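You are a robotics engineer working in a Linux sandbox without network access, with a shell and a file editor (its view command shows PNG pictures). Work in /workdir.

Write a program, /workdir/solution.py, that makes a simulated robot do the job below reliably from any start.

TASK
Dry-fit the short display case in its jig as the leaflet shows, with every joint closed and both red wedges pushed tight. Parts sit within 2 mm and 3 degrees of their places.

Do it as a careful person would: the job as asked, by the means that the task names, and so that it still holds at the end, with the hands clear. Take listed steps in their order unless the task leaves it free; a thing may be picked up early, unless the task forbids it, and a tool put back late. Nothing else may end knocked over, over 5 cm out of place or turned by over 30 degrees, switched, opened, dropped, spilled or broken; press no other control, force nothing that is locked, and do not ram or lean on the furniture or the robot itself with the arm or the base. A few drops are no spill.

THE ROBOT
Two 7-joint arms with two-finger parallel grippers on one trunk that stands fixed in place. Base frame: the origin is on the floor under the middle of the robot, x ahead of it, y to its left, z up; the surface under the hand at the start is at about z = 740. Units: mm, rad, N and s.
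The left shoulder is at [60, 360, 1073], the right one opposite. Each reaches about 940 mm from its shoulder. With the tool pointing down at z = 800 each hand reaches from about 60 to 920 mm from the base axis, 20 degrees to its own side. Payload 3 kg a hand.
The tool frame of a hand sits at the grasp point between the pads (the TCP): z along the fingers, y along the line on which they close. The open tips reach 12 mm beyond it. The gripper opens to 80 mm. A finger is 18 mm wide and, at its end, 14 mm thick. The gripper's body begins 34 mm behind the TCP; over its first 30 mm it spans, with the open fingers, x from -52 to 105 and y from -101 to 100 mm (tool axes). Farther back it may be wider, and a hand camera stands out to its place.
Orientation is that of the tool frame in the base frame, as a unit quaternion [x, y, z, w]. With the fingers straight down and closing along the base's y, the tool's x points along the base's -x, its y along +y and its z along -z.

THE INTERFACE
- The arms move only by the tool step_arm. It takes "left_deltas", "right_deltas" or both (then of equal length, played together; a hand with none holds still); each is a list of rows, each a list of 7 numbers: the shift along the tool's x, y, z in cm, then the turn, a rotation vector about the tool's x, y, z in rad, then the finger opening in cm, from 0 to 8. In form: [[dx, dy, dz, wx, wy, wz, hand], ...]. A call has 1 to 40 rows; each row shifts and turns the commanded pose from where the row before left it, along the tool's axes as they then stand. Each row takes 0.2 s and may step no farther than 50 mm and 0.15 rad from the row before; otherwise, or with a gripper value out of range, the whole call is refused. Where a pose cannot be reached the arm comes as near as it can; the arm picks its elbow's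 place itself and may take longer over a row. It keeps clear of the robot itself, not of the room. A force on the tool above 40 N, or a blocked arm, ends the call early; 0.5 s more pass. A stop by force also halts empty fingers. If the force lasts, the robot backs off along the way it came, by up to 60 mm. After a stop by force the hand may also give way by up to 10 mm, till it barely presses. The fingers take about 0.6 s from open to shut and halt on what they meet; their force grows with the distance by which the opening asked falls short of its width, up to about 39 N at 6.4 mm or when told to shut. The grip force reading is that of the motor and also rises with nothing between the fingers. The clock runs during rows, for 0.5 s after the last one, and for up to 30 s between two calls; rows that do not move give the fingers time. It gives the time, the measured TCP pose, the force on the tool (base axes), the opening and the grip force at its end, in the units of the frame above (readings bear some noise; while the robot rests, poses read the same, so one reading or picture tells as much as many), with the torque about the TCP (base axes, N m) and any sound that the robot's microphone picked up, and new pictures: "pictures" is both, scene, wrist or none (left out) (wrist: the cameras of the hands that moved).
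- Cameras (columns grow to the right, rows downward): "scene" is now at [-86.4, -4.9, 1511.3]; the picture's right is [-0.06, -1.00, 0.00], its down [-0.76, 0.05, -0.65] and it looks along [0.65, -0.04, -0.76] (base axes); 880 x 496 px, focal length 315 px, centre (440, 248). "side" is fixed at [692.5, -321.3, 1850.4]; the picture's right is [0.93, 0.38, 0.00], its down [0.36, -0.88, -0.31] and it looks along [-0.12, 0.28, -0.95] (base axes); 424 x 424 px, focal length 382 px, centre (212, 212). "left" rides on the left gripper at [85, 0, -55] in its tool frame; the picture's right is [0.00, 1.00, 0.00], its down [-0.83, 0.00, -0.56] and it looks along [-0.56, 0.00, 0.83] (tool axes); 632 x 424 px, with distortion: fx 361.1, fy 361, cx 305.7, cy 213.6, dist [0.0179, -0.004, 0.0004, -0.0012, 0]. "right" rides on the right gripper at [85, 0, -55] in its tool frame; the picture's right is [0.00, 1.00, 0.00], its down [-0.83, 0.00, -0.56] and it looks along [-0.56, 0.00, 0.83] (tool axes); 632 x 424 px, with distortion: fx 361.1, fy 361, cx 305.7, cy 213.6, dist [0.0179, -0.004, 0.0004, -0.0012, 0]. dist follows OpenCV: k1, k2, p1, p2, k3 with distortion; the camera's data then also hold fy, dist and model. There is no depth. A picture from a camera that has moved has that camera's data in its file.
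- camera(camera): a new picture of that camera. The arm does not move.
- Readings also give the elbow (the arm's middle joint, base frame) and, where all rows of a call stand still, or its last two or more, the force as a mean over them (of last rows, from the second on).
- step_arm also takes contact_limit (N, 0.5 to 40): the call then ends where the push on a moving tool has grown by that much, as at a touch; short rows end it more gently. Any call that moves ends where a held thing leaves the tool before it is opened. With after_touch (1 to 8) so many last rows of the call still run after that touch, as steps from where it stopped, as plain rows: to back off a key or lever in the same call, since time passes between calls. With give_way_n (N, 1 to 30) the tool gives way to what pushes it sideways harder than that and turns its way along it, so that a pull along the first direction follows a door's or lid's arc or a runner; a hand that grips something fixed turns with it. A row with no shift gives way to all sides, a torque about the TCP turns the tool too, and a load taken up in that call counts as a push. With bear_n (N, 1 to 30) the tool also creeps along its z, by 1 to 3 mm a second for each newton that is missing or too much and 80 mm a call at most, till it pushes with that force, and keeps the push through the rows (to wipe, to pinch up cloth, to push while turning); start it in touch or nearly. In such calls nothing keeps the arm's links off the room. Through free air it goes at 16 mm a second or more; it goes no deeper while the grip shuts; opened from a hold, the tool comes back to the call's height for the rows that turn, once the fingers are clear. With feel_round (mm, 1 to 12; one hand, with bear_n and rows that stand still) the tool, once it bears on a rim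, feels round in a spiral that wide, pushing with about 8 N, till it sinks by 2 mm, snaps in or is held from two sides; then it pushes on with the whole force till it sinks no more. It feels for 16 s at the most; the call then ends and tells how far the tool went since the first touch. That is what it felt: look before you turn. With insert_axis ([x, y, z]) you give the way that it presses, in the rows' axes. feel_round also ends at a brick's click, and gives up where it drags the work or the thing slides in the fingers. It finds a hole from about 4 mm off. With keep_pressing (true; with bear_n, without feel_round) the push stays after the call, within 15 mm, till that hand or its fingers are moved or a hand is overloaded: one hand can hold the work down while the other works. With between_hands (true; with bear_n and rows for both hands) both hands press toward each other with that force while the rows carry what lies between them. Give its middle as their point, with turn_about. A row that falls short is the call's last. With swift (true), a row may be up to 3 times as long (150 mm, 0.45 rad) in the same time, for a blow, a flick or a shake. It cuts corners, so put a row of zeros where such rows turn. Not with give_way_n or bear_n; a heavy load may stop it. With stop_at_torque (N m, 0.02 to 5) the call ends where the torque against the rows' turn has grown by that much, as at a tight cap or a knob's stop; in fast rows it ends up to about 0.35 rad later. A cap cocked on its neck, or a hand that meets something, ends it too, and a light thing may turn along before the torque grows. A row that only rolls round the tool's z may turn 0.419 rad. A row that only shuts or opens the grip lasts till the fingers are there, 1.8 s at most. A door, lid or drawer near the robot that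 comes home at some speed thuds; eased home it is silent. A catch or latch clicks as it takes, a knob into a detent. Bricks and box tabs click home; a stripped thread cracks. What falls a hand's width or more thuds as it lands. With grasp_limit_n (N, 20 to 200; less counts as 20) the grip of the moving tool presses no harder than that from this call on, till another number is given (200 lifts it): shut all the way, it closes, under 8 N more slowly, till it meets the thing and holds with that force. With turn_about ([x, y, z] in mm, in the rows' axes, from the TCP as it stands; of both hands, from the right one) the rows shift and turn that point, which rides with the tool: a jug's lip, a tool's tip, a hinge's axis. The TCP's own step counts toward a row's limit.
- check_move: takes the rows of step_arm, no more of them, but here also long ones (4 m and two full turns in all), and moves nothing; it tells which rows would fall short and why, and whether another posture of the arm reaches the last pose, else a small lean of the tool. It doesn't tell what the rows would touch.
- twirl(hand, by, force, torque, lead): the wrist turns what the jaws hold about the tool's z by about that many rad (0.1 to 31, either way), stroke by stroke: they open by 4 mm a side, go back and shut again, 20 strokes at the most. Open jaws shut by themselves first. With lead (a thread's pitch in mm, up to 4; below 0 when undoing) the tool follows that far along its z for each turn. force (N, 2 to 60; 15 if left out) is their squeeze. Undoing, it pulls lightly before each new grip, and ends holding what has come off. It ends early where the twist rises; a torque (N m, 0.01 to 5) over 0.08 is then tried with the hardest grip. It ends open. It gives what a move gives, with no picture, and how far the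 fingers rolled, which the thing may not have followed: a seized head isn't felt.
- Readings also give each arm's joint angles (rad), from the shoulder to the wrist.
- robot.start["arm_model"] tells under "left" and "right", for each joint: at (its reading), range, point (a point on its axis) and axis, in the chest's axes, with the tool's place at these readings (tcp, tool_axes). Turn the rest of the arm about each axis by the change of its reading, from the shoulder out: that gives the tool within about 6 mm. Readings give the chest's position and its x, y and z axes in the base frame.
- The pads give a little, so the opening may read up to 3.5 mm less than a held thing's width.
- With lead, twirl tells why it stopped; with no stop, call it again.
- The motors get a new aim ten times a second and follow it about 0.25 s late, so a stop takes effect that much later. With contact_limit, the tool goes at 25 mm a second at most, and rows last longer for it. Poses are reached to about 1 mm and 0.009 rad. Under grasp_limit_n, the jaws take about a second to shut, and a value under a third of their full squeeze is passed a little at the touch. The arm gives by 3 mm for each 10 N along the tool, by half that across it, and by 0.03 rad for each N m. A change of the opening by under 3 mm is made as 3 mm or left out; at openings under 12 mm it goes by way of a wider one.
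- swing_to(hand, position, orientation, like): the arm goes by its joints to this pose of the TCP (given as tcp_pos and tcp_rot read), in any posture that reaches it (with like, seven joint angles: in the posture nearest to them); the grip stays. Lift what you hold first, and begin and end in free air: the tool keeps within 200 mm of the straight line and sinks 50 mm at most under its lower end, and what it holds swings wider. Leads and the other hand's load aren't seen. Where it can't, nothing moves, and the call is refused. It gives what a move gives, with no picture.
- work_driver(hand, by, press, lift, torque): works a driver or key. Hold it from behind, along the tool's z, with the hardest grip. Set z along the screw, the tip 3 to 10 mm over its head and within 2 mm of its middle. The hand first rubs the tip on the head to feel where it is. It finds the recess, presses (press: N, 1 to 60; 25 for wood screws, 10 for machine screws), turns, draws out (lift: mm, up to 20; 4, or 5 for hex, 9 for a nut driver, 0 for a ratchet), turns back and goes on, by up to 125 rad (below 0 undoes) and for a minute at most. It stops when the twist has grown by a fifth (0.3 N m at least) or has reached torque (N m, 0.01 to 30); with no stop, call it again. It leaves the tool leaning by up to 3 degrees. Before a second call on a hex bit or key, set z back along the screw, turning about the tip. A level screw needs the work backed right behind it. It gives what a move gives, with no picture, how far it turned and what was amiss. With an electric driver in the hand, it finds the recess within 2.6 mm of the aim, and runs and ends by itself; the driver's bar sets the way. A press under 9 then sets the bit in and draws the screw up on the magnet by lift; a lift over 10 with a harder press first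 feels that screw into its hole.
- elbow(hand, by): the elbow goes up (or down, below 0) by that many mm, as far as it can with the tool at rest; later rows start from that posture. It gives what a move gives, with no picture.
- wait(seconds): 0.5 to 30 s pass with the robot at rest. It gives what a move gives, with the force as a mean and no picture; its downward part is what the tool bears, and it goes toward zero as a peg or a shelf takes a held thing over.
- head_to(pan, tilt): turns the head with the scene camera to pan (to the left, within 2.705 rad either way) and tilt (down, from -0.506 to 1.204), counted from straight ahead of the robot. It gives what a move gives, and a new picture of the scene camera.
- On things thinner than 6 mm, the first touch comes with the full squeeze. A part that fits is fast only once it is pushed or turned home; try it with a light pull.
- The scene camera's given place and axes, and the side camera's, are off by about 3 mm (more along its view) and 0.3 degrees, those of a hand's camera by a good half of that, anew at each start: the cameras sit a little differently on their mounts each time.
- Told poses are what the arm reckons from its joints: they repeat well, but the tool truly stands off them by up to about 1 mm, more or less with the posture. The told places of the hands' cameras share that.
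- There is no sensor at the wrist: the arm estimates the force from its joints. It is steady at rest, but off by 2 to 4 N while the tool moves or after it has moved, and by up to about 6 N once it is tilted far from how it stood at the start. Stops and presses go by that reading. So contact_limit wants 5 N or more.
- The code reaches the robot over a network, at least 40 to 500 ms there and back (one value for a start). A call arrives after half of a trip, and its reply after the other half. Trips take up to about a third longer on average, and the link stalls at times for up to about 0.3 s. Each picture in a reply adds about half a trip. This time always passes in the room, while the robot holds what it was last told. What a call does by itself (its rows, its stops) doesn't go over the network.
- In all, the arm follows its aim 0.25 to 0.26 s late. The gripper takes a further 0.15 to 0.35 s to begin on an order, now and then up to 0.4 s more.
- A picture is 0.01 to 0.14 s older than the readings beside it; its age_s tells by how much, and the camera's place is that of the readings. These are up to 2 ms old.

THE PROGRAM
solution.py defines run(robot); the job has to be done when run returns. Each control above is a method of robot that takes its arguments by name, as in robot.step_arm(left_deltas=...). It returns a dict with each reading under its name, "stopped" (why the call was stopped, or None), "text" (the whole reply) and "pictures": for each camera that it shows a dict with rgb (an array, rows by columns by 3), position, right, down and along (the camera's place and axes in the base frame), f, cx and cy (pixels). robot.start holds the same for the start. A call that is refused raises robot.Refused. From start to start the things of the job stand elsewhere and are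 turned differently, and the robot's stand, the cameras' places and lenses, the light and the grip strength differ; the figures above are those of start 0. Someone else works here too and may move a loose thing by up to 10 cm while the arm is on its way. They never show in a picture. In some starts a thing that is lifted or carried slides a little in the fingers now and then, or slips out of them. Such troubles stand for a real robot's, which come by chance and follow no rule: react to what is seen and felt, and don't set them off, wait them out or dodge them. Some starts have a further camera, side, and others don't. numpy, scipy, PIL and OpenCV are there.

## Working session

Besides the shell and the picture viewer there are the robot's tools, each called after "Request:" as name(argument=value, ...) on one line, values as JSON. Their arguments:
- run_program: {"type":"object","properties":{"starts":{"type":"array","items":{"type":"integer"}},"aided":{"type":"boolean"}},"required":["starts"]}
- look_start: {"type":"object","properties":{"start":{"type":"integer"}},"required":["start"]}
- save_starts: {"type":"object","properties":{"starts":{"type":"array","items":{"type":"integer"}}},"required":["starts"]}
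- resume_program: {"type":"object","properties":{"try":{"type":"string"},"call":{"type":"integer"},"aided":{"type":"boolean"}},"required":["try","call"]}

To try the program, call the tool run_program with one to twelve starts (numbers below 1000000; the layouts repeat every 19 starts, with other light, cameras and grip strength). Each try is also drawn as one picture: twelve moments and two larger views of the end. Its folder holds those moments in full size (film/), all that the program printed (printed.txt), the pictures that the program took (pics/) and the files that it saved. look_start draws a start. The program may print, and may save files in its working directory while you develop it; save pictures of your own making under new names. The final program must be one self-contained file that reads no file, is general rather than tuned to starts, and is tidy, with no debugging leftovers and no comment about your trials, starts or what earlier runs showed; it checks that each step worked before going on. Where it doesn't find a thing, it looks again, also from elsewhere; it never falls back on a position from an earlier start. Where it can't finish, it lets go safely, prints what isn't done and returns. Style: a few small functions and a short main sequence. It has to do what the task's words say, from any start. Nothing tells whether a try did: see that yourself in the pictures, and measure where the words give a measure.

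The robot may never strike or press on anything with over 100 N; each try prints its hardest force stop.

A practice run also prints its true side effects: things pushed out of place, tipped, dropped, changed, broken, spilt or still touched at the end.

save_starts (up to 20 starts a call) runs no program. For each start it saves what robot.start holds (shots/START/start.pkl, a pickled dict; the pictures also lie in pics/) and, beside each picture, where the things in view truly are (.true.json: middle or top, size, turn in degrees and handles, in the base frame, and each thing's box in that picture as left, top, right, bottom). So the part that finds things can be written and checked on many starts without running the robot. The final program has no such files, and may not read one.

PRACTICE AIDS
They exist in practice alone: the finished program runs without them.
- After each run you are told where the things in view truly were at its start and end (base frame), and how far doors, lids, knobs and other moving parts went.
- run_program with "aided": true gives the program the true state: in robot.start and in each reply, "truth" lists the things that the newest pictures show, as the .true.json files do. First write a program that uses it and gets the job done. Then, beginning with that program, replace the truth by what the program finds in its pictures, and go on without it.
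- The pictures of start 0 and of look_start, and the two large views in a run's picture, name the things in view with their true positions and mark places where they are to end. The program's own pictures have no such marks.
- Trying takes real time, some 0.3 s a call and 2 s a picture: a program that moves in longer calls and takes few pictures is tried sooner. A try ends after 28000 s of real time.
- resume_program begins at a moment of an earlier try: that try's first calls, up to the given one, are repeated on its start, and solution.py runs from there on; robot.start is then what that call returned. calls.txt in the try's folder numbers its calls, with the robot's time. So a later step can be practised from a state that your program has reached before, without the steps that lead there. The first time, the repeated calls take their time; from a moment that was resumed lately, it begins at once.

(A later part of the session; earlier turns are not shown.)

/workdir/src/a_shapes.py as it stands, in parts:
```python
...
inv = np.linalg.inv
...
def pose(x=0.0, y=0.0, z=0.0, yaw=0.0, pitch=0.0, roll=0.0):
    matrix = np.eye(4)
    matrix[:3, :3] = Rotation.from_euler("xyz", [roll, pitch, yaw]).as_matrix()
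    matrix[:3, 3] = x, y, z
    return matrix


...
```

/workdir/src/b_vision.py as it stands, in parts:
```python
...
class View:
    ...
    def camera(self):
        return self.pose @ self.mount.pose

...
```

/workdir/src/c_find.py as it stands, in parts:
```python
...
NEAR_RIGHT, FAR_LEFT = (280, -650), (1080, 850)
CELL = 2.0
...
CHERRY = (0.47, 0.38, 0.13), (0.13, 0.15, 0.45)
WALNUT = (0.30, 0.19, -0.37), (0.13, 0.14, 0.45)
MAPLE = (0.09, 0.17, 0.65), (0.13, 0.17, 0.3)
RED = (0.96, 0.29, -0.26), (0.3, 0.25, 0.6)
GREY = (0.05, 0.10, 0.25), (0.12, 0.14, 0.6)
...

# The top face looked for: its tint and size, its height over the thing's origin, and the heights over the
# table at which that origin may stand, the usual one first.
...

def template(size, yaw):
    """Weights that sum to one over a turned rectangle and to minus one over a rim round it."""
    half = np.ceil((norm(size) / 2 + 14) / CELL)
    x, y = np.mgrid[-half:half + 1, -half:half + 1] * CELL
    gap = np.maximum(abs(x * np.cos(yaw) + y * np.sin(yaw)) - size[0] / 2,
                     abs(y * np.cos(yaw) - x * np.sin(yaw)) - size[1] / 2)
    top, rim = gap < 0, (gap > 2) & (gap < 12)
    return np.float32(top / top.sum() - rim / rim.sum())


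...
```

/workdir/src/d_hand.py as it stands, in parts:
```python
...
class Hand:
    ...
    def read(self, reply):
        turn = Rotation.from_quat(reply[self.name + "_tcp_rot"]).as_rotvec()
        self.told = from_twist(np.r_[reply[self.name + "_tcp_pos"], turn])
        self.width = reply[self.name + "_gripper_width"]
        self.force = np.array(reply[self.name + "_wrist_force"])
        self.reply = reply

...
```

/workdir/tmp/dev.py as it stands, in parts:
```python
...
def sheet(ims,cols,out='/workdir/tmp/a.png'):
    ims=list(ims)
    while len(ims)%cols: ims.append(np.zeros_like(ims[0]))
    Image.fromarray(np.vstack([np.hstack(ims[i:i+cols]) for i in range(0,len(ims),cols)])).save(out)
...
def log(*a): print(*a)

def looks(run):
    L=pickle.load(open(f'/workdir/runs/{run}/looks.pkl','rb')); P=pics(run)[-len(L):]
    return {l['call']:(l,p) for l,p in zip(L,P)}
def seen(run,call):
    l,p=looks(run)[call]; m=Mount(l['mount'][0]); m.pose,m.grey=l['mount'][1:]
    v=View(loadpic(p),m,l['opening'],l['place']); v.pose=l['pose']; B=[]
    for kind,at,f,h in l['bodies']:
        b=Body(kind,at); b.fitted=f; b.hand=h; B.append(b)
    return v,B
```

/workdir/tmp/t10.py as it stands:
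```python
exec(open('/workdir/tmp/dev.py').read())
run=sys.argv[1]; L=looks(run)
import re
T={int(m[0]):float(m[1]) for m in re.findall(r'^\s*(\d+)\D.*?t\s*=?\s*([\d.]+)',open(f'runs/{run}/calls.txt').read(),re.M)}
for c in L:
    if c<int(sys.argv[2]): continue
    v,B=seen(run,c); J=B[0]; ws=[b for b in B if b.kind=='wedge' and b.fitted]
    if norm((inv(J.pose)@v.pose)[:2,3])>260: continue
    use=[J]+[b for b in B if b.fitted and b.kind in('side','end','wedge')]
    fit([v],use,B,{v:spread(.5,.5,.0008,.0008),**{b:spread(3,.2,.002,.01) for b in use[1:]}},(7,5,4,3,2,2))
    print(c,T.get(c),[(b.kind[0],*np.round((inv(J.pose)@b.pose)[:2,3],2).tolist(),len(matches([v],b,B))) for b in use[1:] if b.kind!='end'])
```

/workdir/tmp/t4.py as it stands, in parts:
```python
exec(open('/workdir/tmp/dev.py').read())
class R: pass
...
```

View /workdir/start0/pics/000_side.png

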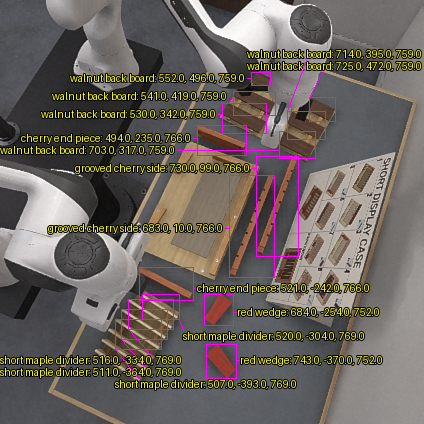

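```bash
cd /workdir; export OMP_NUM_THREADS=1; python tmp/t10.py 020_start0 404 | cut -c1-200; for s in 2 3 4 10; do echo "### $s"; awk '/== 1 far_side/{p=1} /== 6 lay_board/{p=0} p' runs/020_start$s/log.txt | grep -vE "steer|anchor|took|state|gauge" | cut -c1-170 | head -50; done
```

```text
405 None [('s', 72.76, 0.5, 273), ('s', -71.42, 0.44, 310), ('w', -100.54, 115.3, 35), ('w', -100.51, -83.45, 34)]
413 None [('s', 72.93, 0.53, 188), ('s', -71.28, 0.6, 98), ('w', -100.52, 115.52, 0), ('w', -100.43, -83.17, 0)]
429 None [('s', 73.24, 0.41, 204), ('s', -70.96, 0.5, 136), ('w', -100.52, 115.52, 0), ('w', -100.43, -83.17, 0)]
445 None [('s', 72.93, 0.59, 240), ('s', -71.22, 0.67, 123), ('w', -100.52, 115.52, 0), ('w', -100.43, -83.17, 0)]
461 None [('s', 73.05, 0.37, 253), ('s', -71.08, 0.49, 123), ('w', -100.52, 115.52, 0), ('w', -100.43, -83.17, 0)]
477 None [('s', 73.14, 0.61, 211), ('s', -71.02, 0.7, 117), ('w', -100.52, 115.52, 0), ('w', -100.43, -83.17, 0)]
493 None [('s', 73.09, 0.49, 156), ('s', -71.08, 0.56, 129), ('w', -100.52, 115.52, 0), ('w', -100.43, -83.17, 0)]
509 None [('s', 73.16, 0.61, 125), ('s', -71.17, 0.51, 91), ('w', -100.52, 115.52, 0), ('w', -100.43, -83.17, 0)]
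519 None [('s', 72.72, 0.67, 208), ('s', -71.39, 0.4, 229), ('w', -100.55, 114.53, 35), ('w', -100.68, -85.48, 31)]
521 None [('s', 72.69, 0.63, 191), ('s', -71.43, 0.6, 236), ('w', -100.61, 114.36, 35), ('w', -100.62, -85.51, 35)]
523 None [('s', 72.73, 0.75, 8), ('s', -71.62, 0.44, 215), ('w', -100.04, 114.56, 79), ('w', -100.6, -86.0, 39)]
528 None [('s', 72.26, 1.04, 7), ('s', -71.55, 0.47, 228), ('w', -100.08, 115.66, 88), ('w', -100.51, -86.1, 38)]
530 None [('s', 72.56, 0.6, 4), ('s', -71.68, 0.7, 208), ('w', -100.08, 115.55, 0), ('w', -100.58, -85.39, 69)]
535 None [('s', 72.72, 0.54, 4), ('s', -71.58, 0.73, 188), ('w', -100.08, 115.55, 0), ('w', -100.42, -83.29, 78)]
537 None [('s', 72.83, 0.68, 204), ('s', -71.32, 0.29, 227), ('w', -100.32, 115.45, 35), ('w', -100.27, -83.36, 31)]
539 None [('s', 72.73, 0.61, 195), ('s', -71.36, 0.64, 235), ('w', -100.35, 115.49, 35), ('w', -100.21, -83.31, 35)]
### 2
c39 == 1 far_side
c41 sight side left 18 (x0 z43 p0 t6 w0 yaw -89) (791.82,78.44,740.58 yaw -89.37 tilt -0.13,0.28) 0.97 moved [-0.50 -0.27 0.33 0.00 0.08 0.01]
c44   gripped 15.9 [ 1.5 -0.5  0.1] [0.26 -0.02 -0.02 0.03 0.08 -0.02]
c48   lead True [ 0.51 -0.22  0.15] 0.11 -0.20 -0.17] [ 0.5 -0.9 -2.2]
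c49   lead True [0.84 0.2  2.75] 0.27 -0.03 -0.17] [-1.  -0.2  4.4]
c57   measured side (72.12,-0.90,-0.07 yaw -89.99 tilt 0.03,-0.07) 0.82
c57 == 2 left_end
c59 sight end left 1 (x0 z43 p0 t0 w0 yaw -16) (702.74,309.29,740.27 yaw -16.18 tilt -0.05,0.11) 0.93 moved [-0.03 -0.02 0.24 -0.00 0.03 0.03]
c62   gripped 15.7 [ 0.8 -0.8  0.2] [0.01 -0.52 0.57 0.25 0.16 0.04]
c66   lead True [ 0.45 -0.6  -0.38] -0.18 -0.27 -0.08] [-0.4 -0.2  2.3]
c67   lead True [ 0.38 -0.6   2.02] -0.18 -0.04 -0.19] [-2.6  1.5  6.2]
c71   lead True [-0.56 -0.78  0.8 ] -0.18 -0.27 -0.08] [-2.6 -3.   2.4]
c72   lead True [-1.46 -0.86  0.7 ] -0.18 -0.27 -0.08] [-6.7 -2.6  3. ]
c74 == 3 close_corner
c79   STOP stopped in row 10 (right hand): the force on the tool changed by as much as was asked; the commanded pose now  [-0.7  0.7  0.8] [ 707.8 -119.9  786.7]
c79 TROUBLE the fingers met something beside the side []
c106 found [] 19
c110   STOP stopped in row 10 (right hand): the force on the tool changed by as much as was asked; the commanded pose now  [ 0.1 -0.1  0.8] [ 707.9 -119.3  785.8]
c110 TROUBLE the fingers met something beside the side []
c137 found [('board', 0.78, '(759.29,545.10,755.64 yaw -1.94 tilt -0.04,-0.02)')] 19
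c141   STOP stopped in row 10 (right hand): the force on the tool changed by as much as was asked; the commanded pose now  [0.5 0.3 2.6] [ 708.  -120.7  783.1]
c141 TROUBLE the fingers met something beside the side []
c168 found [('board', 0.78, '(756.62,466.88,755.53 yaw -1.94 tilt 0.00,0.04)'), ('board', 0.78, '(581.56,473.03,755.73 yaw -1.95 tilt -0.01,0.04)')] 19
c173   STOP stopped in row 7 (right hand): the force on the tool changed by as much as was asked; the commanded pose now l [ 1.4 -1.5  3.2] [ 708.5 -121.1  782.2]
c173   push side 1 False -0.9 -> -6.03 of 6.5 [ 1.4 -1.5  3.2] right
c178   measured side (72.26,0.62,-0.20 yaw -90.02 tilt 0.01,0.04) 0.88
c178   measured end (0.23,152.47,-0.14 yaw -0.07 tilt 0.19,-0.10) 0.77
c178 == 4 lay_board
c181 sight board left 27 (x-60 z14 p0 t0 w0 yaw -2) (579.57,395.25,755.38 yaw -2.05 tilt -0.02,0.00) 0.97 moved [0.66 0.24 -0.29 -0.00 0.01 -0.11]
c184   gripped 46.4 [1.  0.8 0. ] [0.21 -0.01 0.70 0.11 -0.13 0.01]
c188   lead True [ 0.53 -0.38 -0.66] 0.02 0.08 -0.27] [1.6 0.2 0.2]
c189   lead True [ 0.71 -0.58  2.51] -0.09 -0.26 -0.16] [1.  0.6 6.4]
c191 == 5 seat_board
c191   line 120.12
c193   measured board (-22.35,86.44,5.83 yaw -0.22 tilt 0.16,0.02) 0.83
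c197   push board 1 True 86.44 -> 121.23 of 120.92 [ 1.  -1.  -0.2] left
c199   measured board (-22.30,120.15,5.96 yaw -0.11 tilt 0.17,0.13) 0.77
c201   measured board (-21.87,120.39,5.96 yaw 0.24 tilt 0.23,0.13) 0.9
c205   push board 0 True -21.87 -> 1.17 of 3.5 [-5.5 -0.2  0.9] left
c207   measured board (1.03,120.54,6.21 yaw 0.18 tilt 0.19,0.13) 0.95
### 3
c39 == 1 far_side
c41 sight side left 51 (x36 z43 p0 t-6 w0 yaw 96) (758.92,163.57,740.18 yaw 96.33 tilt 0.03,-0.33) 0.94 moved [0.58 0.59 0.37 0.01 0.02 -0.02]
c44   gripped 15.9 [3.5 2.4 0.6] [0.06 0.21 -0.23 0.01 -0.10 0.16]
c48   lead True [-0.31  0.06 -0.1 ] -0.02 -0.23 -0.25] [3.4 1.  0.6]
c49   lead True [-0.27  0.05  2.35] -0.10 0.02 -0.25] [1.3 2.1 5.2]
c57   measured side (72.34,-0.30,-0.59 yaw -89.99 tilt -0.01,0.08) 0.79
c57 == 2 left_end
c59 sight end left 4 (x0 z43 p0 t0 w0 yaw -175) (508.40,-118.58,739.92 yaw -175.28 tilt 0.01,0.13) 0.91 moved [1.05 0.00 0.27 -0.01 0.03 0.03]
c62   gripped 15.9 [1.5 1.1 1.1] [0.40 0.05 0.42 0.13 0.01 -0.21]
c66   lead True [ 0.67 -0.09 -0.59] 0.02 -0.22 -0.21] [2.1 2.  0.8]
c67   lead True [1.1  0.12 1.7 ] 0.02 0.00 -0.21] [0.6 2.6 6. ]
c71   lead True [ 0.47 -0.77  0.7 ] -0.10 -0.22 -0.21] [-0.8 -2.3  2.8]
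c72   lead True [-1.43 -0.76  0.59] -0.10 -0.22 -0.21] [-7.6 -1.4  4.1]
c74 == 3 close_corner
c78   STOP stopped in row 9 (left hand): the force on the tool changed by as much as was asked; the commanded pose now li [ 1.8  1.1 -1.2] [607.5 -68.3 787.5]
c78 TROUBLE the fingers met something beside the side []
c104 found [] 19
c108   STOP stopped in row 10 (right hand): the force on the tool changed by as much as was asked; the commanded pose now  [-1.4 -1.7  1.5] [608.6 -69.  784.6]
c108 TROUBLE the fingers met something beside the side []
c135 found [] 19
c139   STOP stopped in row 10 (right hand): the force on the tool changed by as much as was asked; the commanded pose now  [-0.6 -0.3  0.3] [608.5 -68.4 785.6]
c139 TROUBLE the fingers met something beside the side []
c166 found [] 19
c170   STOP stopped in row 10 (right hand): the force on the tool changed by as much as was asked; the commanded pose now  [-0.8 -0.8 -1.1] [608.6 -68.8 785.1]
c170 TROUBLE the fingers met something beside the side []
### 4
c39 == 1 far_side
c41 sight side left 5 (x0 z43 p0 t0 w0 yaw -89) (682.69,17.61,740.46 yaw -88.50 tilt -0.09,0.01) 0.97 moved [0.41 0.02 0.29 -0.00 0.10 0.06]
c44   gripped 16.0 [-0.3 -0.2  1.5] [0.26 -0.07 -0.14 -0.07 0.15 0.12]
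c48   lead True [0.28 0.46 0.37] 0.16 0.02 0.28] [-0.9  0.9 -1.6]
c49   lead True [0.88 0.46 2.57] 0.16 0.02 0.28] [-1.5  1.   4.2]
c57   measured side (72.26,-0.49,-0.23 yaw -90.00 tilt -0.01,-0.07) 0.78
c57 == 2 left_end
c59 sight end left 1 (x0 z43 p0 t0 w0 yaw 7) (458.13,244.72,740.32 yaw 7.24 tilt -0.02,0.13) 0.92 moved [-0.09 -0.00 0.37 -0.01 0.01 -0.03]
c62   gripped 15.5 [ 0.2 -0.6  1.4] [0.38 -0.18 0.22 0.12 0.10 -0.32]
c66   lead True [ 0.1   0.1  -0.24] 0.01 -0.09 0.09] [-0.4 -0.4  1. ]
c67   lead True [ 0.9  -0.2   2.16] 0.01 -0.09 0.09] [0.2 0.2 3. ]
c71   lead True [-0.53 -0.3   0.8 ] 0.01 -0.32 -0.14] [-0.6 -3.2  5.3]
c72   lead True [-1.93 -0.31  0.79] 0.01 -0.32 -0.14] [-6.6 -1.8  5.4]
c74 == 3 close_corner
c78   STOP stopped in row 10 (left hand): the force on the tool changed by as much as was asked; the commanded pose now l [-0.3  0.   1.6] [ 606.9 -169.5  783.2]
c78 TROUBLE the fingers met something beside the side []
c104 found [] 19
c109   STOP stopped in row 9 (right hand): the force on the tool changed by as much as was asked; the commanded pose now l [ 0.8 -3.9  2.5] [ 608.  -169.6  782.7]
c109   push side 1 False -0.49 -> -5.12 of 6.5 [ 0.8 -3.9  2.5] right
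c114   measured side (72.14,0.47,-0.11 yaw -90.10 tilt 0.02,0.05) 0.92
c114   measured end (0.33,152.45,-0.19 yaw -0.18 tilt 0.28,-0.01) 0.92
c114 == 4 lay_board
c117 sight board left 26 (x-60 z14 p0 t0 w0 yaw -4) (524.51,343.38,755.52 yaw -4.01 tilt -0.03,0.04) 0.96 moved [0.31 0.25 -0.13 0.00 -0.02 0.00]
c120   gripped 46.3 [-0.9  0.1  1.4] [0.26 -0.08 0.65 -0.29 0.21 0.00]
c124   lead True [-0.26 -0.08  0.82] 0.10 -0.61 -0.02] [0.5 0.7 2.9]
c125   lead True [-0.28 -0.18  0.59] 0.10 -0.49 -0.02] [-0.5  0.6  3.5]
c127 == 5 seat_board
c127   line 119.97
c129   measured board (-27.01,86.64,6.10 yaw -0.33 tilt 0.45,0.19) 0.87
c133   push board 1 True 86.64 -> 120.39 of 120.77 [-1.5  0.9  2.8] left
c135   measured board (-26.06,120.06,5.98 yaw -0.08 tilt 0.30,0.30) 0.81
c137   measured board (-25.20,120.43,6.00 yaw 0.23 tilt 0.35,0.28) 0.97
c139   STOP stopped in row 10 (left hand): the force on the tool changed by as much as was asked; the commanded pose now l [-0.7  1.2  2.7] [431.9 126.  778.1]
c139 TROUBLE the fingers met something beside the board []
c165 found [('board', 0.79, '(535.17,498.61,755.68 yaw -3.96 tilt 0.01,0.05)')] 19
c165   line 119.97
c167   measured board (-25.47,120.26,6.03 yaw 0.11 tilt 0.40,0.28) 0.98
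c169   STOP stopped in row 10 (right hand): the force on the tool changed by as much as was asked; the commanded pose now  [ 0.6 -0.4  1.6] [432.8 127.2 778.4]
c169 TROUBLE the fingers met something beside the board []
c196 found [] 19
c196   line 119.97
c198   measured board (-25.39,120.28,6.01 yaw 0.14 tilt 0.45,0.28) 0.95
c200   STOP stopped in row 10 (right hand): the force on the tool changed by as much as was asked; the commanded pose now  [ 1.2 -1.5  1.5] [432.  126.4 778.8]
c200 TROUBLE the fingers met something beside the board []
c227 found [] 19
c227   line 119.97
c229   measured board (-25.32,120.39,6.06 yaw 0.27 tilt 0.50,0.27) 1.0
c231   STOP stopped in row 10 (right hand): the force on the tool changed by as much as was asked; the commanded pose now  [ 0.5 -1.5  2.3] [432.8 126.3 778.4]
c231 TROUBLE the fingers met something beside the board []
### 10
c39 == 1 far_side
c41 sight side left 5 (x0 z43 p0 t0 w0 yaw -92) (723.21,130.95,740.15 yaw -91.88 tilt -0.08,0.13) 0.98 moved [-0.28 0.46 0.34 -0.00 0.06 -0.03]
c44   gripped 15.9 [-0.8 -0.2  1. ] [-0.20 -0.20 -0.35 -0.19 -0.08 0.06]
c48   lead True [0.23 0.21 0.22] -0.04 -0.07 0.09] [0.4 0.5 0.9]
c49   lead True [ 0.79 -0.23  2.92] 0.04 0.01 0.09] [-0.1 -0.2  6.3]
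c57   measured side (72.14,-1.76,-0.25 yaw -89.99 tilt -0.00,-0.07) 0.83
c57 == 2 left_end
c59 sight end left 1 (x0 z43 p0 t0 w0 yaw -3) (583.19,337.38,739.66 yaw -2.66 tilt -0.04,0.21) 0.92 moved [0.18 0.04 0.17 -0.02 0.03 -0.01]
c62   gripped 15.9 [ 0.3 -1.1  1.3] [-0.42 -0.60 -0.24 -0.13 0.08 -0.02]
c66   lead True [ 0.34 -0.19 -0.25] -0.23 -0.14 -0.07] [ 0.6 -0.5 -0.1]
c67   lead True [ 0.95 -0.29  2.25] -0.23 -0.03 0.05] [ 0.3 -0.3  6.4]
c71   lead True [-1.46 -1.    0.6 ] -0.23 -0.14 -0.07] [-4.5 -3.6  3.6]
c72   STOP stopped in row 6 (left hand): the force on the tool changed by as much as was asked; the commanded pose now li [-4.  -0.7  5.5] [577.  262.3 794.7]
c72   lead False [-15.52  -0.91   0.49] -0.12 0.20 -0.18] [-4.  -0.7  5.5]
c76   lead True [-1.09 -0.03  0.6 ] -0.00 -0.37 -0.18] [-7.3 -2.5  5.5]
c77   lead True [ 0.04 -0.03 -0.11] -0.00 -0.14 0.04] [-2.5 -2.7  1.5]
c79 == 3 close_corner
c83   STOP stopped in row 9 (left hand): the force on the tool changed by as much as was asked; the commanded pose now li [ 0.2  0.5 -0.3] [657.  -70.  785.3]
c83 TROUBLE the fingers met something beside the side []
c109 found [] 19
c114   STOP stopped in row 8 (right hand): the force on the tool changed by as much as was asked; the commanded pose now l [ 1.3 -3.7  3.6] [657.4 -71.  780.2]
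c114   push side 1 False -1.76 -> -6.11 of 6.5 [ 1.3 -3.7  3.6] right
c119   measured side (72.36,0.53,-0.15 yaw -89.99 tilt -0.04,0.04) 0.92
c119   measured end (0.50,152.76,-0.76 yaw -0.13 tilt 0.13,0.02) 0.84
c119 == 4 lay_board
c122 sight board left 26 (x-60 z14 p0 t0 w0 yaw -13) (665.36,418.41,754.91 yaw -12.99 tilt -0.00,-0.03) 0.96 moved [0.01 0.05 -0.04 -0.00 -0.05 -0.03]
c125   gripped 46.6 [-0.1 -0.3  0.2] [-0.31 0.89 0.81 -0.13 0.13 -0.02]
c129   lead True [-0.1   0.49 -0.57] 0.02 0.02 -0.11] [-0.5  0.6  1.5]
c130   lead True [0.28 0.16 1.8 ] 0.25 -0.32 0.00] [-0.9  0.4  7.6]
c132 == 5 seat_board
c132   line 120.03
c134   measured board (-24.19,86.82,5.69 yaw -0.42 tilt 0.15,0.32) 0.84
c138   push board 1 True 86.82 -> 121.01 of 120.83 [ 0.1 -1.   0.4] left
c140   measured board (-24.57,120.20,5.66 yaw 0.01 tilt 0.13,0.41) 0.8
c142   measured board (-24.12,120.53,5.68 yaw 0.13 tilt 0.17,0.41) 0.97
c144   STOP stopped in row 10 (left hand): the force on the tool changed by as much as was asked; the commanded pose now l [0.1 0.3 1.3] [483.9 226.8 778.3]
c144 TROUBLE the fingers met something beside the board []
c170 found [] 19
c170   line 120.03
c172   measured board (-24.03,120.52,5.67 yaw 0.21 tilt 0.22,0.41) 0.95
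c174   STOP stopped in row 10 (right hand): the force on the tool changed by as much as was asked; the commanded pose now  [ 1.1 -0.7  3.5] [483.4 226.3 778.1]
c174 TROUBLE the fingers met something beside the board []
c201 found [] 19
c201   line 120.03
c203   measured board (-23.97,120.44,5.67 yaw 0.14 tilt 0.27,0.40) 1.0
c205   STOP stopped in row 10 (right hand): the force on the tool changed by as much as was asked; the commanded pose now  [ 0.9 -0.4  1.8] [483.7 225.7 778.1]
c205 TROUBLE the fingers met something beside the board []
c232 found [] 19
c232   line 120.03
c234   measured board (-23.86,120.48,5.61 yaw 0.15 tilt 0.33,0.40) 0.98
```

```bash
cd /workdir; for d in runs/019_* runs/020_*; do echo "### $d: lifts $(grep -c 'gripped' $d/log.txt)"; grep -B1 -A0 "TROUBLE a part slipped" $d/log.txt | grep -v '^--' | sed 's/stopped in row/row/; s/TROUBLE a part slipped out of the//' | cut -c1-215 | grep -v STOP; done; grep -h "STOP.*left the tool\|STOP.*slip" runs/020_*/log.txt | head -3
```

```text
### runs/019_start0: lifts 12
c284  right hand [('wedge', '(403.35,21.87,814.68 yaw -90.29 tilt 0.04,0.08)', 'stood', '(742.71,-370.26,739.79 yaw 156.52 tilt -0.04,-0.04)', 0.0)]
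### runs/019_start10: lifts 7
### runs/019_start11: lifts 7
### runs/019_start13: lifts 19
### runs/019_start17: lifts 13
c248  left hand [('board', '(708.89,401.95,815.67 yaw 9.29 tilt -0.00,-0.10)', 'stood', '(727.83,508.84,755.16 yaw 11.25 tilt -0.02,0.05)', 0.0)]
c363  right hand [('wedge', '(504.54,23.06,817.05 yaw -90.20 tilt -0.16,-0.08)', 'stood', '(747.23,-303.19,739.54 yaw -76.83 tilt 0.02,0.11)', 26.5)]
### runs/019_start18: lifts 8
### runs/019_start2: lifts 15
### runs/019_start4: lifts 6
### runs/019_start7: lifts 8
### runs/019_start8: lifts 7
### runs/020_start0: lifts 21
c207  left hand [('board', '(696.35,453.03,816.14 yaw -7.91 tilt 0.20,0.02)', 'stood', '(725.12,471.85,755.31 yaw -8.04 tilt -0.02,0.03)', 0.0)]
### runs/020_start1: lifts 4
c46  left hand [('side', '(610.00,57.43,815.39 yaw -90.00 tilt 0.00,0.00)', 'stood', '(695.83,129.59,740.29 yaw -80.77 tilt -0.07,0.14)', 0.0)]
### runs/020_start10: lifts 3
### runs/020_start17: lifts 4
c82  right hand [('end', '(614.90,69.06,816.96 yaw 44.23 tilt 0.15,0.14)', 'stood', '(616.93,-228.44,739.94 yaw -178.74 tilt -0.07,-0.01)', 0.0)]
### runs/020_start2: lifts 12
### runs/020_start3: lifts 2
### runs/020_start4: lifts 3
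### runs/020_start5: lifts 3
### runs/020_start6: lifts 12
c163  left hand [('board', '(687.86,407.69,815.51 yaw 5.27 tilt 0.01,0.10)', 'stood', '(729.49,468.95,755.30 yaw 6.13 tilt 0.01,0.07)', 0.0)]
c278  left hand [('board', '(545.49,263.77,816.30 yaw -139.51 tilt -0.00,0.08)', 'stood', '(564.04,372.77,755.59 yaw 6.11 tilt 0.01,0.01)', 12.5)]
### runs/020_start7: lifts 21
c163  left hand [('board', '(645.28,527.76,817.24 yaw 7.11 tilt 0.58,0.09)', 'stood', '(686.85,527.99,755.94 yaw 6.99 tilt -0.00,-0.06)', 9.4)]
c224  left hand [('board', '(503.50,583.96,780.33 yaw 7.00 tilt 0.08,-0.23)', 'stood', '(503.68,583.88,755.81 yaw 6.98 tilt -0.04,-0.02)', 36.7)]
### runs/020_start8: lifts 5
c64  left hand [('end', '(463.30,222.95,816.77 yaw -16.33 tilt 0.27,0.11)', 'stood', '(472.74,-150.15,740.16 yaw 174.74 tilt -0.06,0.09)', 0.0)]
### runs/020_start9: lifts 23
c46  right hand [('side', '(789.10,-4.61,766.27 yaw -90.09 tilt -0.04,11.69)', 'stood', '(780.24,-4.41,740.17 yaw -90.02 tilt -0.02,-0.14)', 0.0)]
c229  left hand [('board', '(565.85,383.93,816.14 yaw -0.57 tilt -0.01,0.11)', 'stood', '(559.55,427.26,755.34 yaw -0.73 tilt -0.02,0.01)', 0.0)]
c413  right hand [('wedge', '(617.00,-142.09,816.12 yaw -90.20 tilt 0.12,-0.01)', 'stood', '(716.83,-290.69,740.12 yaw -90.24 tilt -0.03,0.09)', 0.0)]
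c207   STOP stopped in row 4 (left hand): the held thing left the tool; the commanded pose is now the measured one [ 0.  -1.1  1.9] [637.5 461.2 830.3]
c46   STOP stopped in row 10 (left hand): the held thing left the tool; the commanded pose is now the measured one [ 0.  -0.2 -0.7] [610.   57.6 857.8]
c82   STOP stopped in row 9 (right hand): the held thing left the tool; the commanded pose is now the measured one [0.2 3.7 1.3] [615.1  69.6 860.7]
```

```bash
cd /workdir; ls runs/020_start1 runs/020_start1/film; head -c 1500 runs/020_start1/calls.txt; echo; grep -n -i "left the tool\|slip" runs/020_start*/calls.txt | cut -c1-260 | head -20
```

```text
runs/020_start1:
calls.txt
film
film.png
log.txt
looks.pkl
pics
printed.txt
solution.py
state1.pkl

runs/020_start1/film:
00_0s.png
01_20s.png
02_37s.png
03_69s.png
04_123s.png
05_152s.png
06_174s.png
07_228s.png
08_271s.png
09_348s.png
10_408s.png
11_487s.png
1 2.9 s step_arm
2 6.6 s step_arm
3 6.9 s camera
4 10.1 s step_arm
5 10.2 s camera
6 13.3 s step_arm
7 13.6 s camera
8 16.4 s step_arm
9 16.6 s camera
10 19.6 s step_arm
11 19.9 s camera
12 23.0 s step_arm
13 23.2 s camera
14 26.2 s step_arm
15 28.5 s step_arm
16 28.7 s camera
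17 31.6 s step_arm
18 31.8 s camera
19 34.5 s step_arm
20 34.7 s camera
21 37.4 s step_arm
22 37.5 s camera
23 40.4 s step_arm
24 40.6 s camera
25 43.5 s step_arm
26 43.7 s camera
27 63.5 s step_arm
28 63.8 s camera
29 68.4 s step_arm
30 68.6 s camera
31 71.3 s step_arm
32 71.5 s camera
33 76.0 s step_arm
34 80.7 s step_arm
35 81.0 s camera
36 85.6 s step_arm
37 85.8 s camera
38 88.5 s step_arm
39 88.7 s camera
40 123.3 s step_arm
41 123.6 s camera
42 125.9 s step_arm
43 129.2 s step_arm
44 130.9 s step_arm
45 132.7 s step_arm
46 135.0 s step_arm
47 136.1 s step_arm
48 140.9 s step_arm
49 141.1 s camera
50 143.5 s step_arm
51 143.8 s camera
52 146.6 s step_arm
53 146.8 s camera
54 152.1 s step_arm
55 152.3 s camera
56 155.7 s step_arm
57 155.9 s camera
58 159.4 s step_arm
59 159.6 s camera
60 162.7 s step_arm
61 162.9 s camera
62 166.3 s step_arm
63 166.6 s camera
64 170.1 s step_arm
65 170.2 s camera
66 174.0 s step_arm
67 176.7 s step_arm
68 176.9 s camera
69 180.2 s step_arm
70 180.4 s camera
71 183.5 s step_arm
72 183.7 s camera
73 186.8 s step_arm
74 187.0 s camera
75 190.1 s step_arm
76 190.3 s camera
77 193.6 s step_arm
78 193.8 s camera
79 228.4 s step_arm
80 228.6 s camera
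81 231.2 s step_arm
8
```

```bash
cd /workdir; export OMP_NUM_THREADS=1; cat > tmp/t12.py <<'E'
exec(open('/workdir/tmp/dev.py').read())
import re
ims=[]
for run in sorted(glob.glob('runs/019_*')+glob.glob('runs/020_*')):
    run=run[5:]
    calls=[int(c) for c in re.findall(r'^c(\d+) TROUBLE a part slipped',open(f'runs/{run}/log.txt').read(),re.M)]
    if not calls: continue
    try: L=looks(run)
    except Exception as e: print(run,e); continue
    for c in calls:
        k=[x for x in L if x>c]
        if not k: continue
        im=np.asarray(Image.open(L[k[0]][1]).convert('RGB'))[::-1,::-1]
        im=cv2.resize(((im/255)**.75*255).astype('uint8'),None,fx=.62,fy=.62,interpolation=cv2.INTER_AREA)
        cv2.putText(im,f'{run}:{k[0]}',(4,16),0,.5,(255,255,0),1); ims.append(im)
sheet(ims,4)
E
python tmp/t12.py
```

```text
(no output)
```

View /workdir/tmp/a.png

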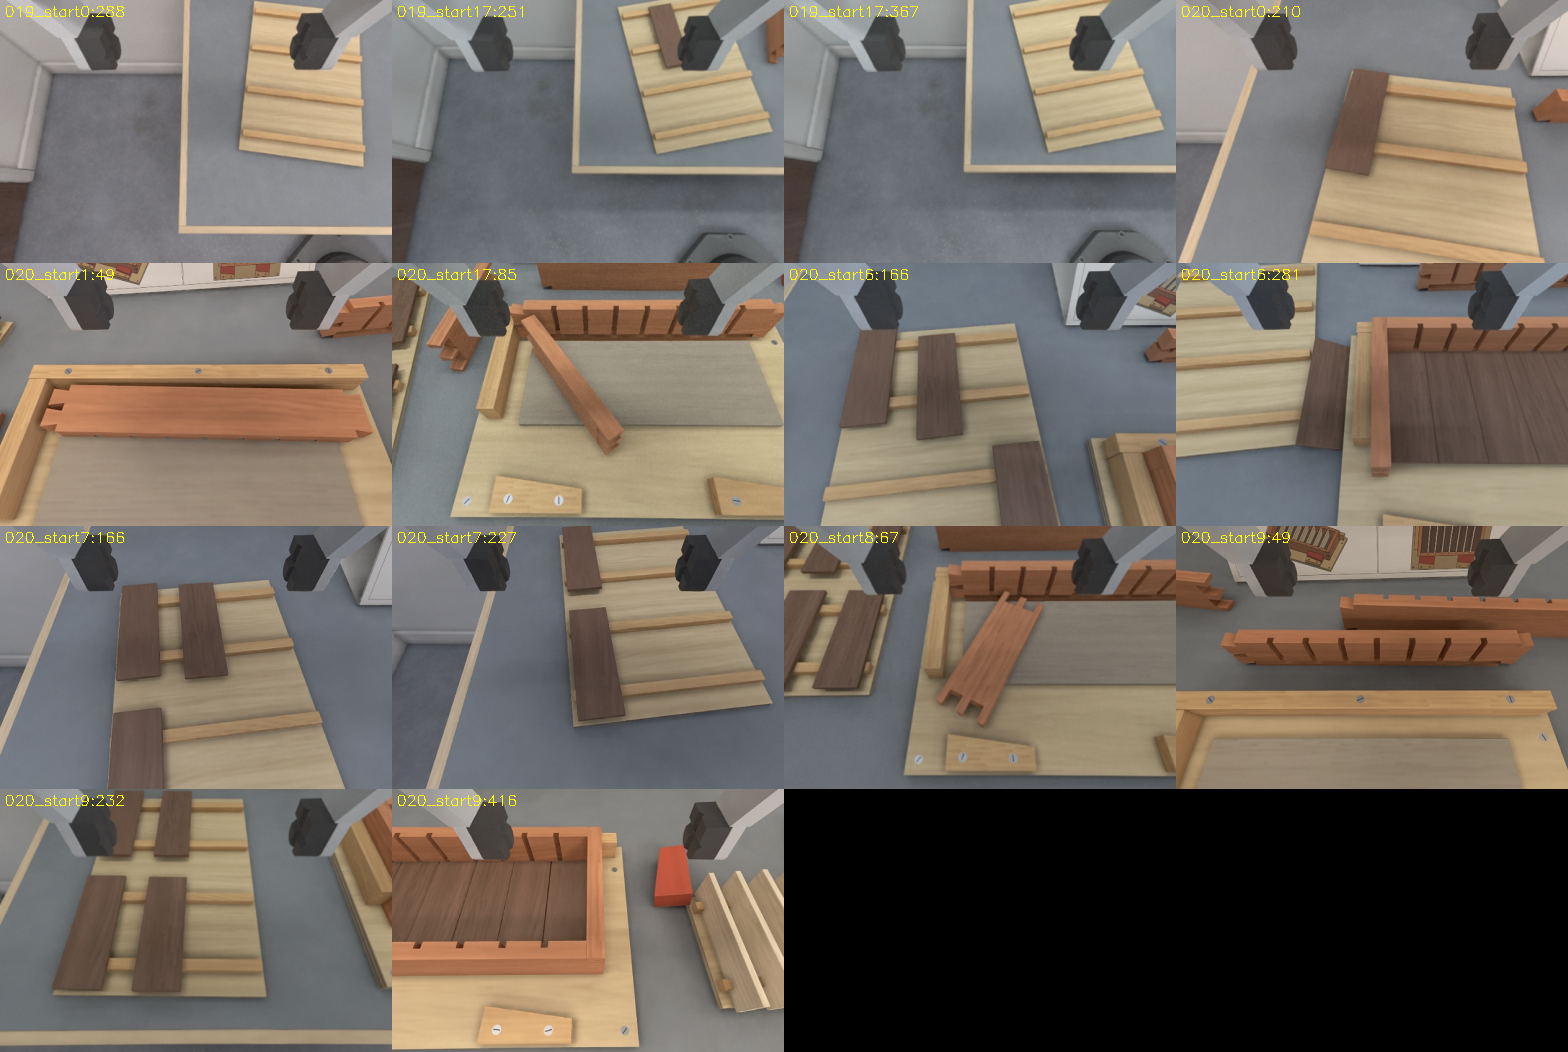

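```bash
cd /workdir; cp -r src tmp/src_020
python - <<'E'
import re
p='/workdir/src/c_find.py'
s=open(p).read()
a=s.index('# The top face looked for'); b=s.index('def template(')
s=s[:a]+'''# The top face looked for: its tint and size, its height over the thing's foot, and that foot's over the table.
Look = namedtuple("Look", "count tint size top foot")
LOOKS = {
    "jig": Look(1, GREY, (116, 282), 6, 12),
    "side": Look(2, CHERRY, (320, 16), 52, 0),
    "end": Look(2, CHERRY, (160, 16), 52, 0),
    "board": Look(6, WALNUT, (139, 47), 5.2, 16),
    "wedge": Look(2, RED, (80, 40), 24, 0),
    "divider": Look(7, MAPLE, (139, 6), 39.8, 9),
}


def tinted(view, tint, shade=0.0):
    """For each pixel, from 0 to 1: how well it has this tint, in full light or in so much shade."""
    red, green, blue = cv2.split(np.log(view.image.clip(2) / view.mount.grey))
    wanted, leeway = np.float32(tint)
    error = cv2.merge([red - green, green - blue, (red + green + blue) / 3]) - wanted
    error[..., 2] -= error[..., 2].clip(-shade, 0)
    return 1 / (1 + ((error / leeway) ** 2).sum(-1) ** 2)


def level_map(views, layers, height):
    """What one layer for each view shows of a level plane, with rows along x and columns along y."""
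    shape = tuple(int(span / CELL) for span in np.subtract(FAR_LEFT, NEAR_RIGHT))
    total, count = np.zeros((2, *shape), np.float32)
    for view, layer in zip(views, layers):
        warp = view.lens @ (inv(view.camera()) @ pose(*NEAR_RIGHT, height))[:3, [1, 0, 3]] * [CELL, CELL, 1]
        like, shown = (cv2.warpPerspective(np.float32(image), warp, shape[::-1], flags=cv2.WARP_INVERSE_MAP | 1)
                       for image in (layer, view.free))
        depth = np.add.outer(*np.float32(warp[2, 1::-1])[:, None] * np.ogrid[:shape[0], :shape[1]][0].T) if 0 else np.add.outer(warp[2, 1] * np.arange(shape[0]), warp[2, 0] * np.arange(shape[1])) + warp[2, 2]
        weight = shown * (depth > 50) * (100 / depth.clip(50)) ** 3
        total += weight * like
        count += weight
    return total / np.maximum(count, 1e-9)


'''+s[b:]
open('/workdir/tmp/c_try.py','w').write(s)
E
cat > tmp/t13.py <<'E'
exec(open('/workdir/tmp/dev.py').read())
def tinted(view, tint, shade=0.0):
    red, green, blue = cv2.split(np.log(view.image.clip(2) / view.mount.grey))
    wanted, leeway = np.float32(tint)
    error = cv2.merge([red - green, green - blue, (red + green + blue) / 3]) - wanted
    error[..., 2] -= error[..., 2].clip(-shade, 0)
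    return 1 / (1 + ((error / leeway) ** 2).sum(-1) ** 2)
ims=[]
for run,c,t in (('020_start8',67,CHERRY),('020_start17',85,CHERRY),('020_start6',281,WALNUT),('020_start9',416,RED),('020_start9',416,MAPLE),('020_start0',519,MAPLE)):
    v,B=seen(run,c)
    for sh in (0,0.7):
        im=(np.repeat(tinted(v,t,sh)[...,None],3,-1)*255).astype('uint8')[::-1,::-1]
        ims.append(cv2.resize(im,None,fx=.6,fy=.6,interpolation=cv2.INTER_AREA))
sheet(ims,4)
v,B=seen('020_start9',416)
L=np.log(v.image.clip(2)/v.mount.grey)[::-1,::-1]
for name,(x,y) in dict(plate=(300,330),block=(215,365),divtop=(560,240),divface=(545,270),divface2=(590,250),rack=(545,350),table=(500,380),wedge=(480,130),wedgeside=(480,180)).items():
    r,g,b=L[y-1:y+2,x-1:x+2].mean((0,1)); print(name,np.round([r-g,g-b,(r+g+b)/3],2))
E
OMP_NUM_THREADS=1 python tmp/t13.py; awk '/== 21 lay_wedge/{p=1} /== 22 /{p=0} p' runs/020_start9/log.txt | cut -c1-200;  grep -n -A12 "relocate wedge" runs/020_start2/log.txt | cut -c1-200 | head -30
```

```text
plate [0.14 0.3  0.47]
block [0.25 0.39 0.4 ]
divtop [0.08 0.17 0.52]
divface [0.12 0.2  0.08]
divface2 [0.14 0.25 0.14]
rack [0.13 0.24 0.04]
table [-0.05 -0.03  0.14]
wedge [ 0.   -0.03 -0.12]
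wedgeside [ 0.79  0.41 -0.8 ]
c474 == 21 lay_wedge
c476 sight wedge right 25 (x-0 z29 p0 t-6 w0 yaw -9) (687.72,-235.21,739.85 yaw 174.95 tilt -0.01,0.02) 0.6 moved [-0.45 0.10 -0.10 0.00 0.01 -0.37]
c479   gripped 36.7 [-1.   0.1  0.7] [-0.79 0.63 0.05 -0.12 -0.08 0.13]
c482 anchor [0.30 0.07 0.16 0.01 0.00 -0.00]
c482   gauge 0.49 [0.81 -0.63 0.05 0.04 -0.04 0.26] (1.80,2.14,29.00 yaw 176.24 tilt -0.04,-0.04)
c482   gauge 0.57 [0.86 0.17 0.13 0.01 -3.16 0.27] (0.27,2.96,29.09 yaw 176.26 tilt 3.07,-0.22)
c483   STOP stopped in row 6 (right hand): the force on the tool changed by as much as was asked; the commanded pose now l [-1.3  0.2 -0.1] [ 541.  -164.7  825.5]
c483   lead False [ 1.16  0.09 40.34] 0.26 0.29 -0.33] [-1.3  0.2 -0.1]
c484   STOP stopped in row 22 (right hand): the force on the tool changed by as much as was asked; the commanded pose now  [-0.6  0.9  0. ] [ 540.4 -163.7  802.3]
c484   lead False [ 0.36  0.87 23.67] -0.16 -0.10 0.08] [-0.6  0.9  0. ]
c484 TROUBLE the wedge did not come down where it should [('wedge', '(537.38,-164.83,773.20 yaw -89.87 tilt 0.08,-0.16)', 'stood', '(687.72,-235.21,739.85 yaw 174.95 tilt -0.01,0.02)', 36.1)]
c486   STOP stopped in row 13 (right hand): the force on the tool changed by as much as was asked; the commanded pose now  [-0.6  1.7 -0.1] [ 728.6 -260.1  790. ]
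c486   lead False [ 0.02 -0.33 16.91] -0.06 0.17 0.45] [-0.6  1.7 -0.1]
c487   STOP stopped in row 8 (right hand): the force on the tool changed by as much as was asked; the commanded pose now l [-0.3  1.6  0.4] [ 729.8 -259.5  788.9]
c487   lead False [ 1.11  0.32 22.32] -0.22 -0.02 -0.00] [-0.3  1.6  0.4]
c487 TROUBLE the wedge did not come down where it should [('wedge', '(727.80,-257.39,759.82 yaw -156.40 tilt 0.02,-0.22)', 'stood', '(687.72,-235.21,739.85 yaw 174.95 tilt -0.01,0.02)', 36.1)]
c489   STOP stopped in row 14 (right hand): the force on the tool changed by as much as was asked; the commanded pose now  [ 0.1  0.5 -0.7] [ 727.9 -260.4  788.4]
c489   lead False [-0.75 -0.8  15.3 ] 0.22 -0.13 -0.00] [ 0.1  0.5 -0.7]
c490   STOP stopped in row 8 (right hand): the force on the tool changed by as much as was asked; the commanded pose now l [-0.3  0.4  0.4] [ 731.1 -259.5  786.4]
c490   lead False [ 2.49  0.22 19.81] 0.03 0.03 -0.13] [-0.3  0.4  0.4]
c490 TROUBLE the wedge did not come down where it should [('wedge', '(729.18,-257.49,757.31 yaw -156.53 tilt -0.03,0.03)', 'stood', '(687.72,-235.21,739.85 yaw 174.95 tilt -0.01,0.02)', 36.1)]
c492   STOP stopped in row 15 (right hand): the force on the tool changed by as much as was asked; the commanded pose now  [-0.4  1.   0.3] [ 728.6 -260.1  785.2]
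c492   lead False [-0.01 -0.38 12.11] 0.03 0.03 -0.13] [-0.4  1.   0.3]
c493   lead True [0.1  0.51 1.02] -0.22 -0.02 0.34] [0.6 0.7 2.2]
c522 found [] 19
c524 sight wedge right 7 (x-0 z23 p0 t0 w0 yaw 18) (722.70,-258.36,740.04 yaw -158.34 tilt -0.07,0.03) 1.0 moved [-0.25 -0.20 0.13 -0.00 0.03 -0.03]
c527   gripped 37.0 [-1.6  1.5  1. ] [-0.11 0.03 0.25 -0.12 -0.06 -0.07]
c530 anchor [0.22 0.13 0.12 0.00 0.01 -0.01]
c530   gauge 1.0 [-0.47 0.09 0.29 0.01 -0.06 0.11] (-0.17,2.88,23.05 yaw 176.10 tilt 0.01,-0.01)
c531   lead True [ 0.01 -0.24 -0.09] -0.15 -0.01 -0.11] [-0.2  0.4  0.5]
c532   lead True [-0.19 -0.14  2.21] -0.15 -0.01 -0.11] [-1.7 -0.3  5.7]
c534 took 88 s real, t = 1404.7
c534 == state 22 saved
244:c401 relocate wedge right 171 (x-18 z23 p30 t12 w29 yaw 152) to (829.94,-172.71,740.00 yaw -52.50 tilt -0.00,0.00)
245-c403 sight wedge right 171 (x-18 z23 p30 t12 w29 yaw 152) (910.12,-173.61,739.89 yaw -53.02 tilt -0.02,0.07) 0.87 moved [0.82 -0.40 0.13 -0.01 0.00 -0.52]
246-c406   gripped 34.8 [-1.4  1.6  2.2] [-0.07 -0.81 0.20 0.05 0.01 -0.08]
247-c409   lead True [0.8  0.83 2.99] 0.32 -0.01 0.18] [-1.5 -0.2  6.2]
248-c410   STOP stopped in row 6 (right hand): the force on the tool changed by as much as was asked; the commanded pose now l [-0.4  0.   1.5] [ 824.1 -154.9  769.6]
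249-c410   lead False [2.14 1.26 9.31] 0.63 -0.14 0.20] [-0.4  0.   1.5]
250-c410 TROUBLE the wedge did not come down where it should [('wedge', '(832.08,-171.45,746.81 yaw -52.29 tilt 0.15,0.63)', 'stood', '(910.12,-173.61,739.89 yaw -53.02 tilt -0.02,0.07)', 34.6)]
251-c412   lead True [ 0.37 -0.39  2.97] 0.26 0.07 -0.14] [-2.   0.4  5.6]
252-c413   lead True [1.41 0.16 9.17] 0.12 -0.53 -0.02] [-4.5  0.1 14.7]
253-c413 TROUBLE the wedge did not come down where it should [('wedge', '(911.53,-173.45,746.67 yaw 15.71 tilt 0.53,0.12)', 'stood', '(910.12,-173.61,739.89 yaw -53.02 tilt -0.02,0.07)', 34.6)]
254-c415   lead True [0.88 0.24 3.05] -0.03 -0.13 -0.08] [-1.6  0.9  5.1]
255-c416   lead True [1.31 0.44 9.47] 0.15 -0.53 -0.13] [-5.3  0.1 13.3]
256-c416 TROUBLE the wedge did not come down where it should [('wedge', '(911.43,-173.17,746.97 yaw 15.60 tilt 0.53,0.15)', 'stood', '(910.12,-173.61,739.89 yaw -53.02 tilt -0.02,0.07)', 34.6)]
```

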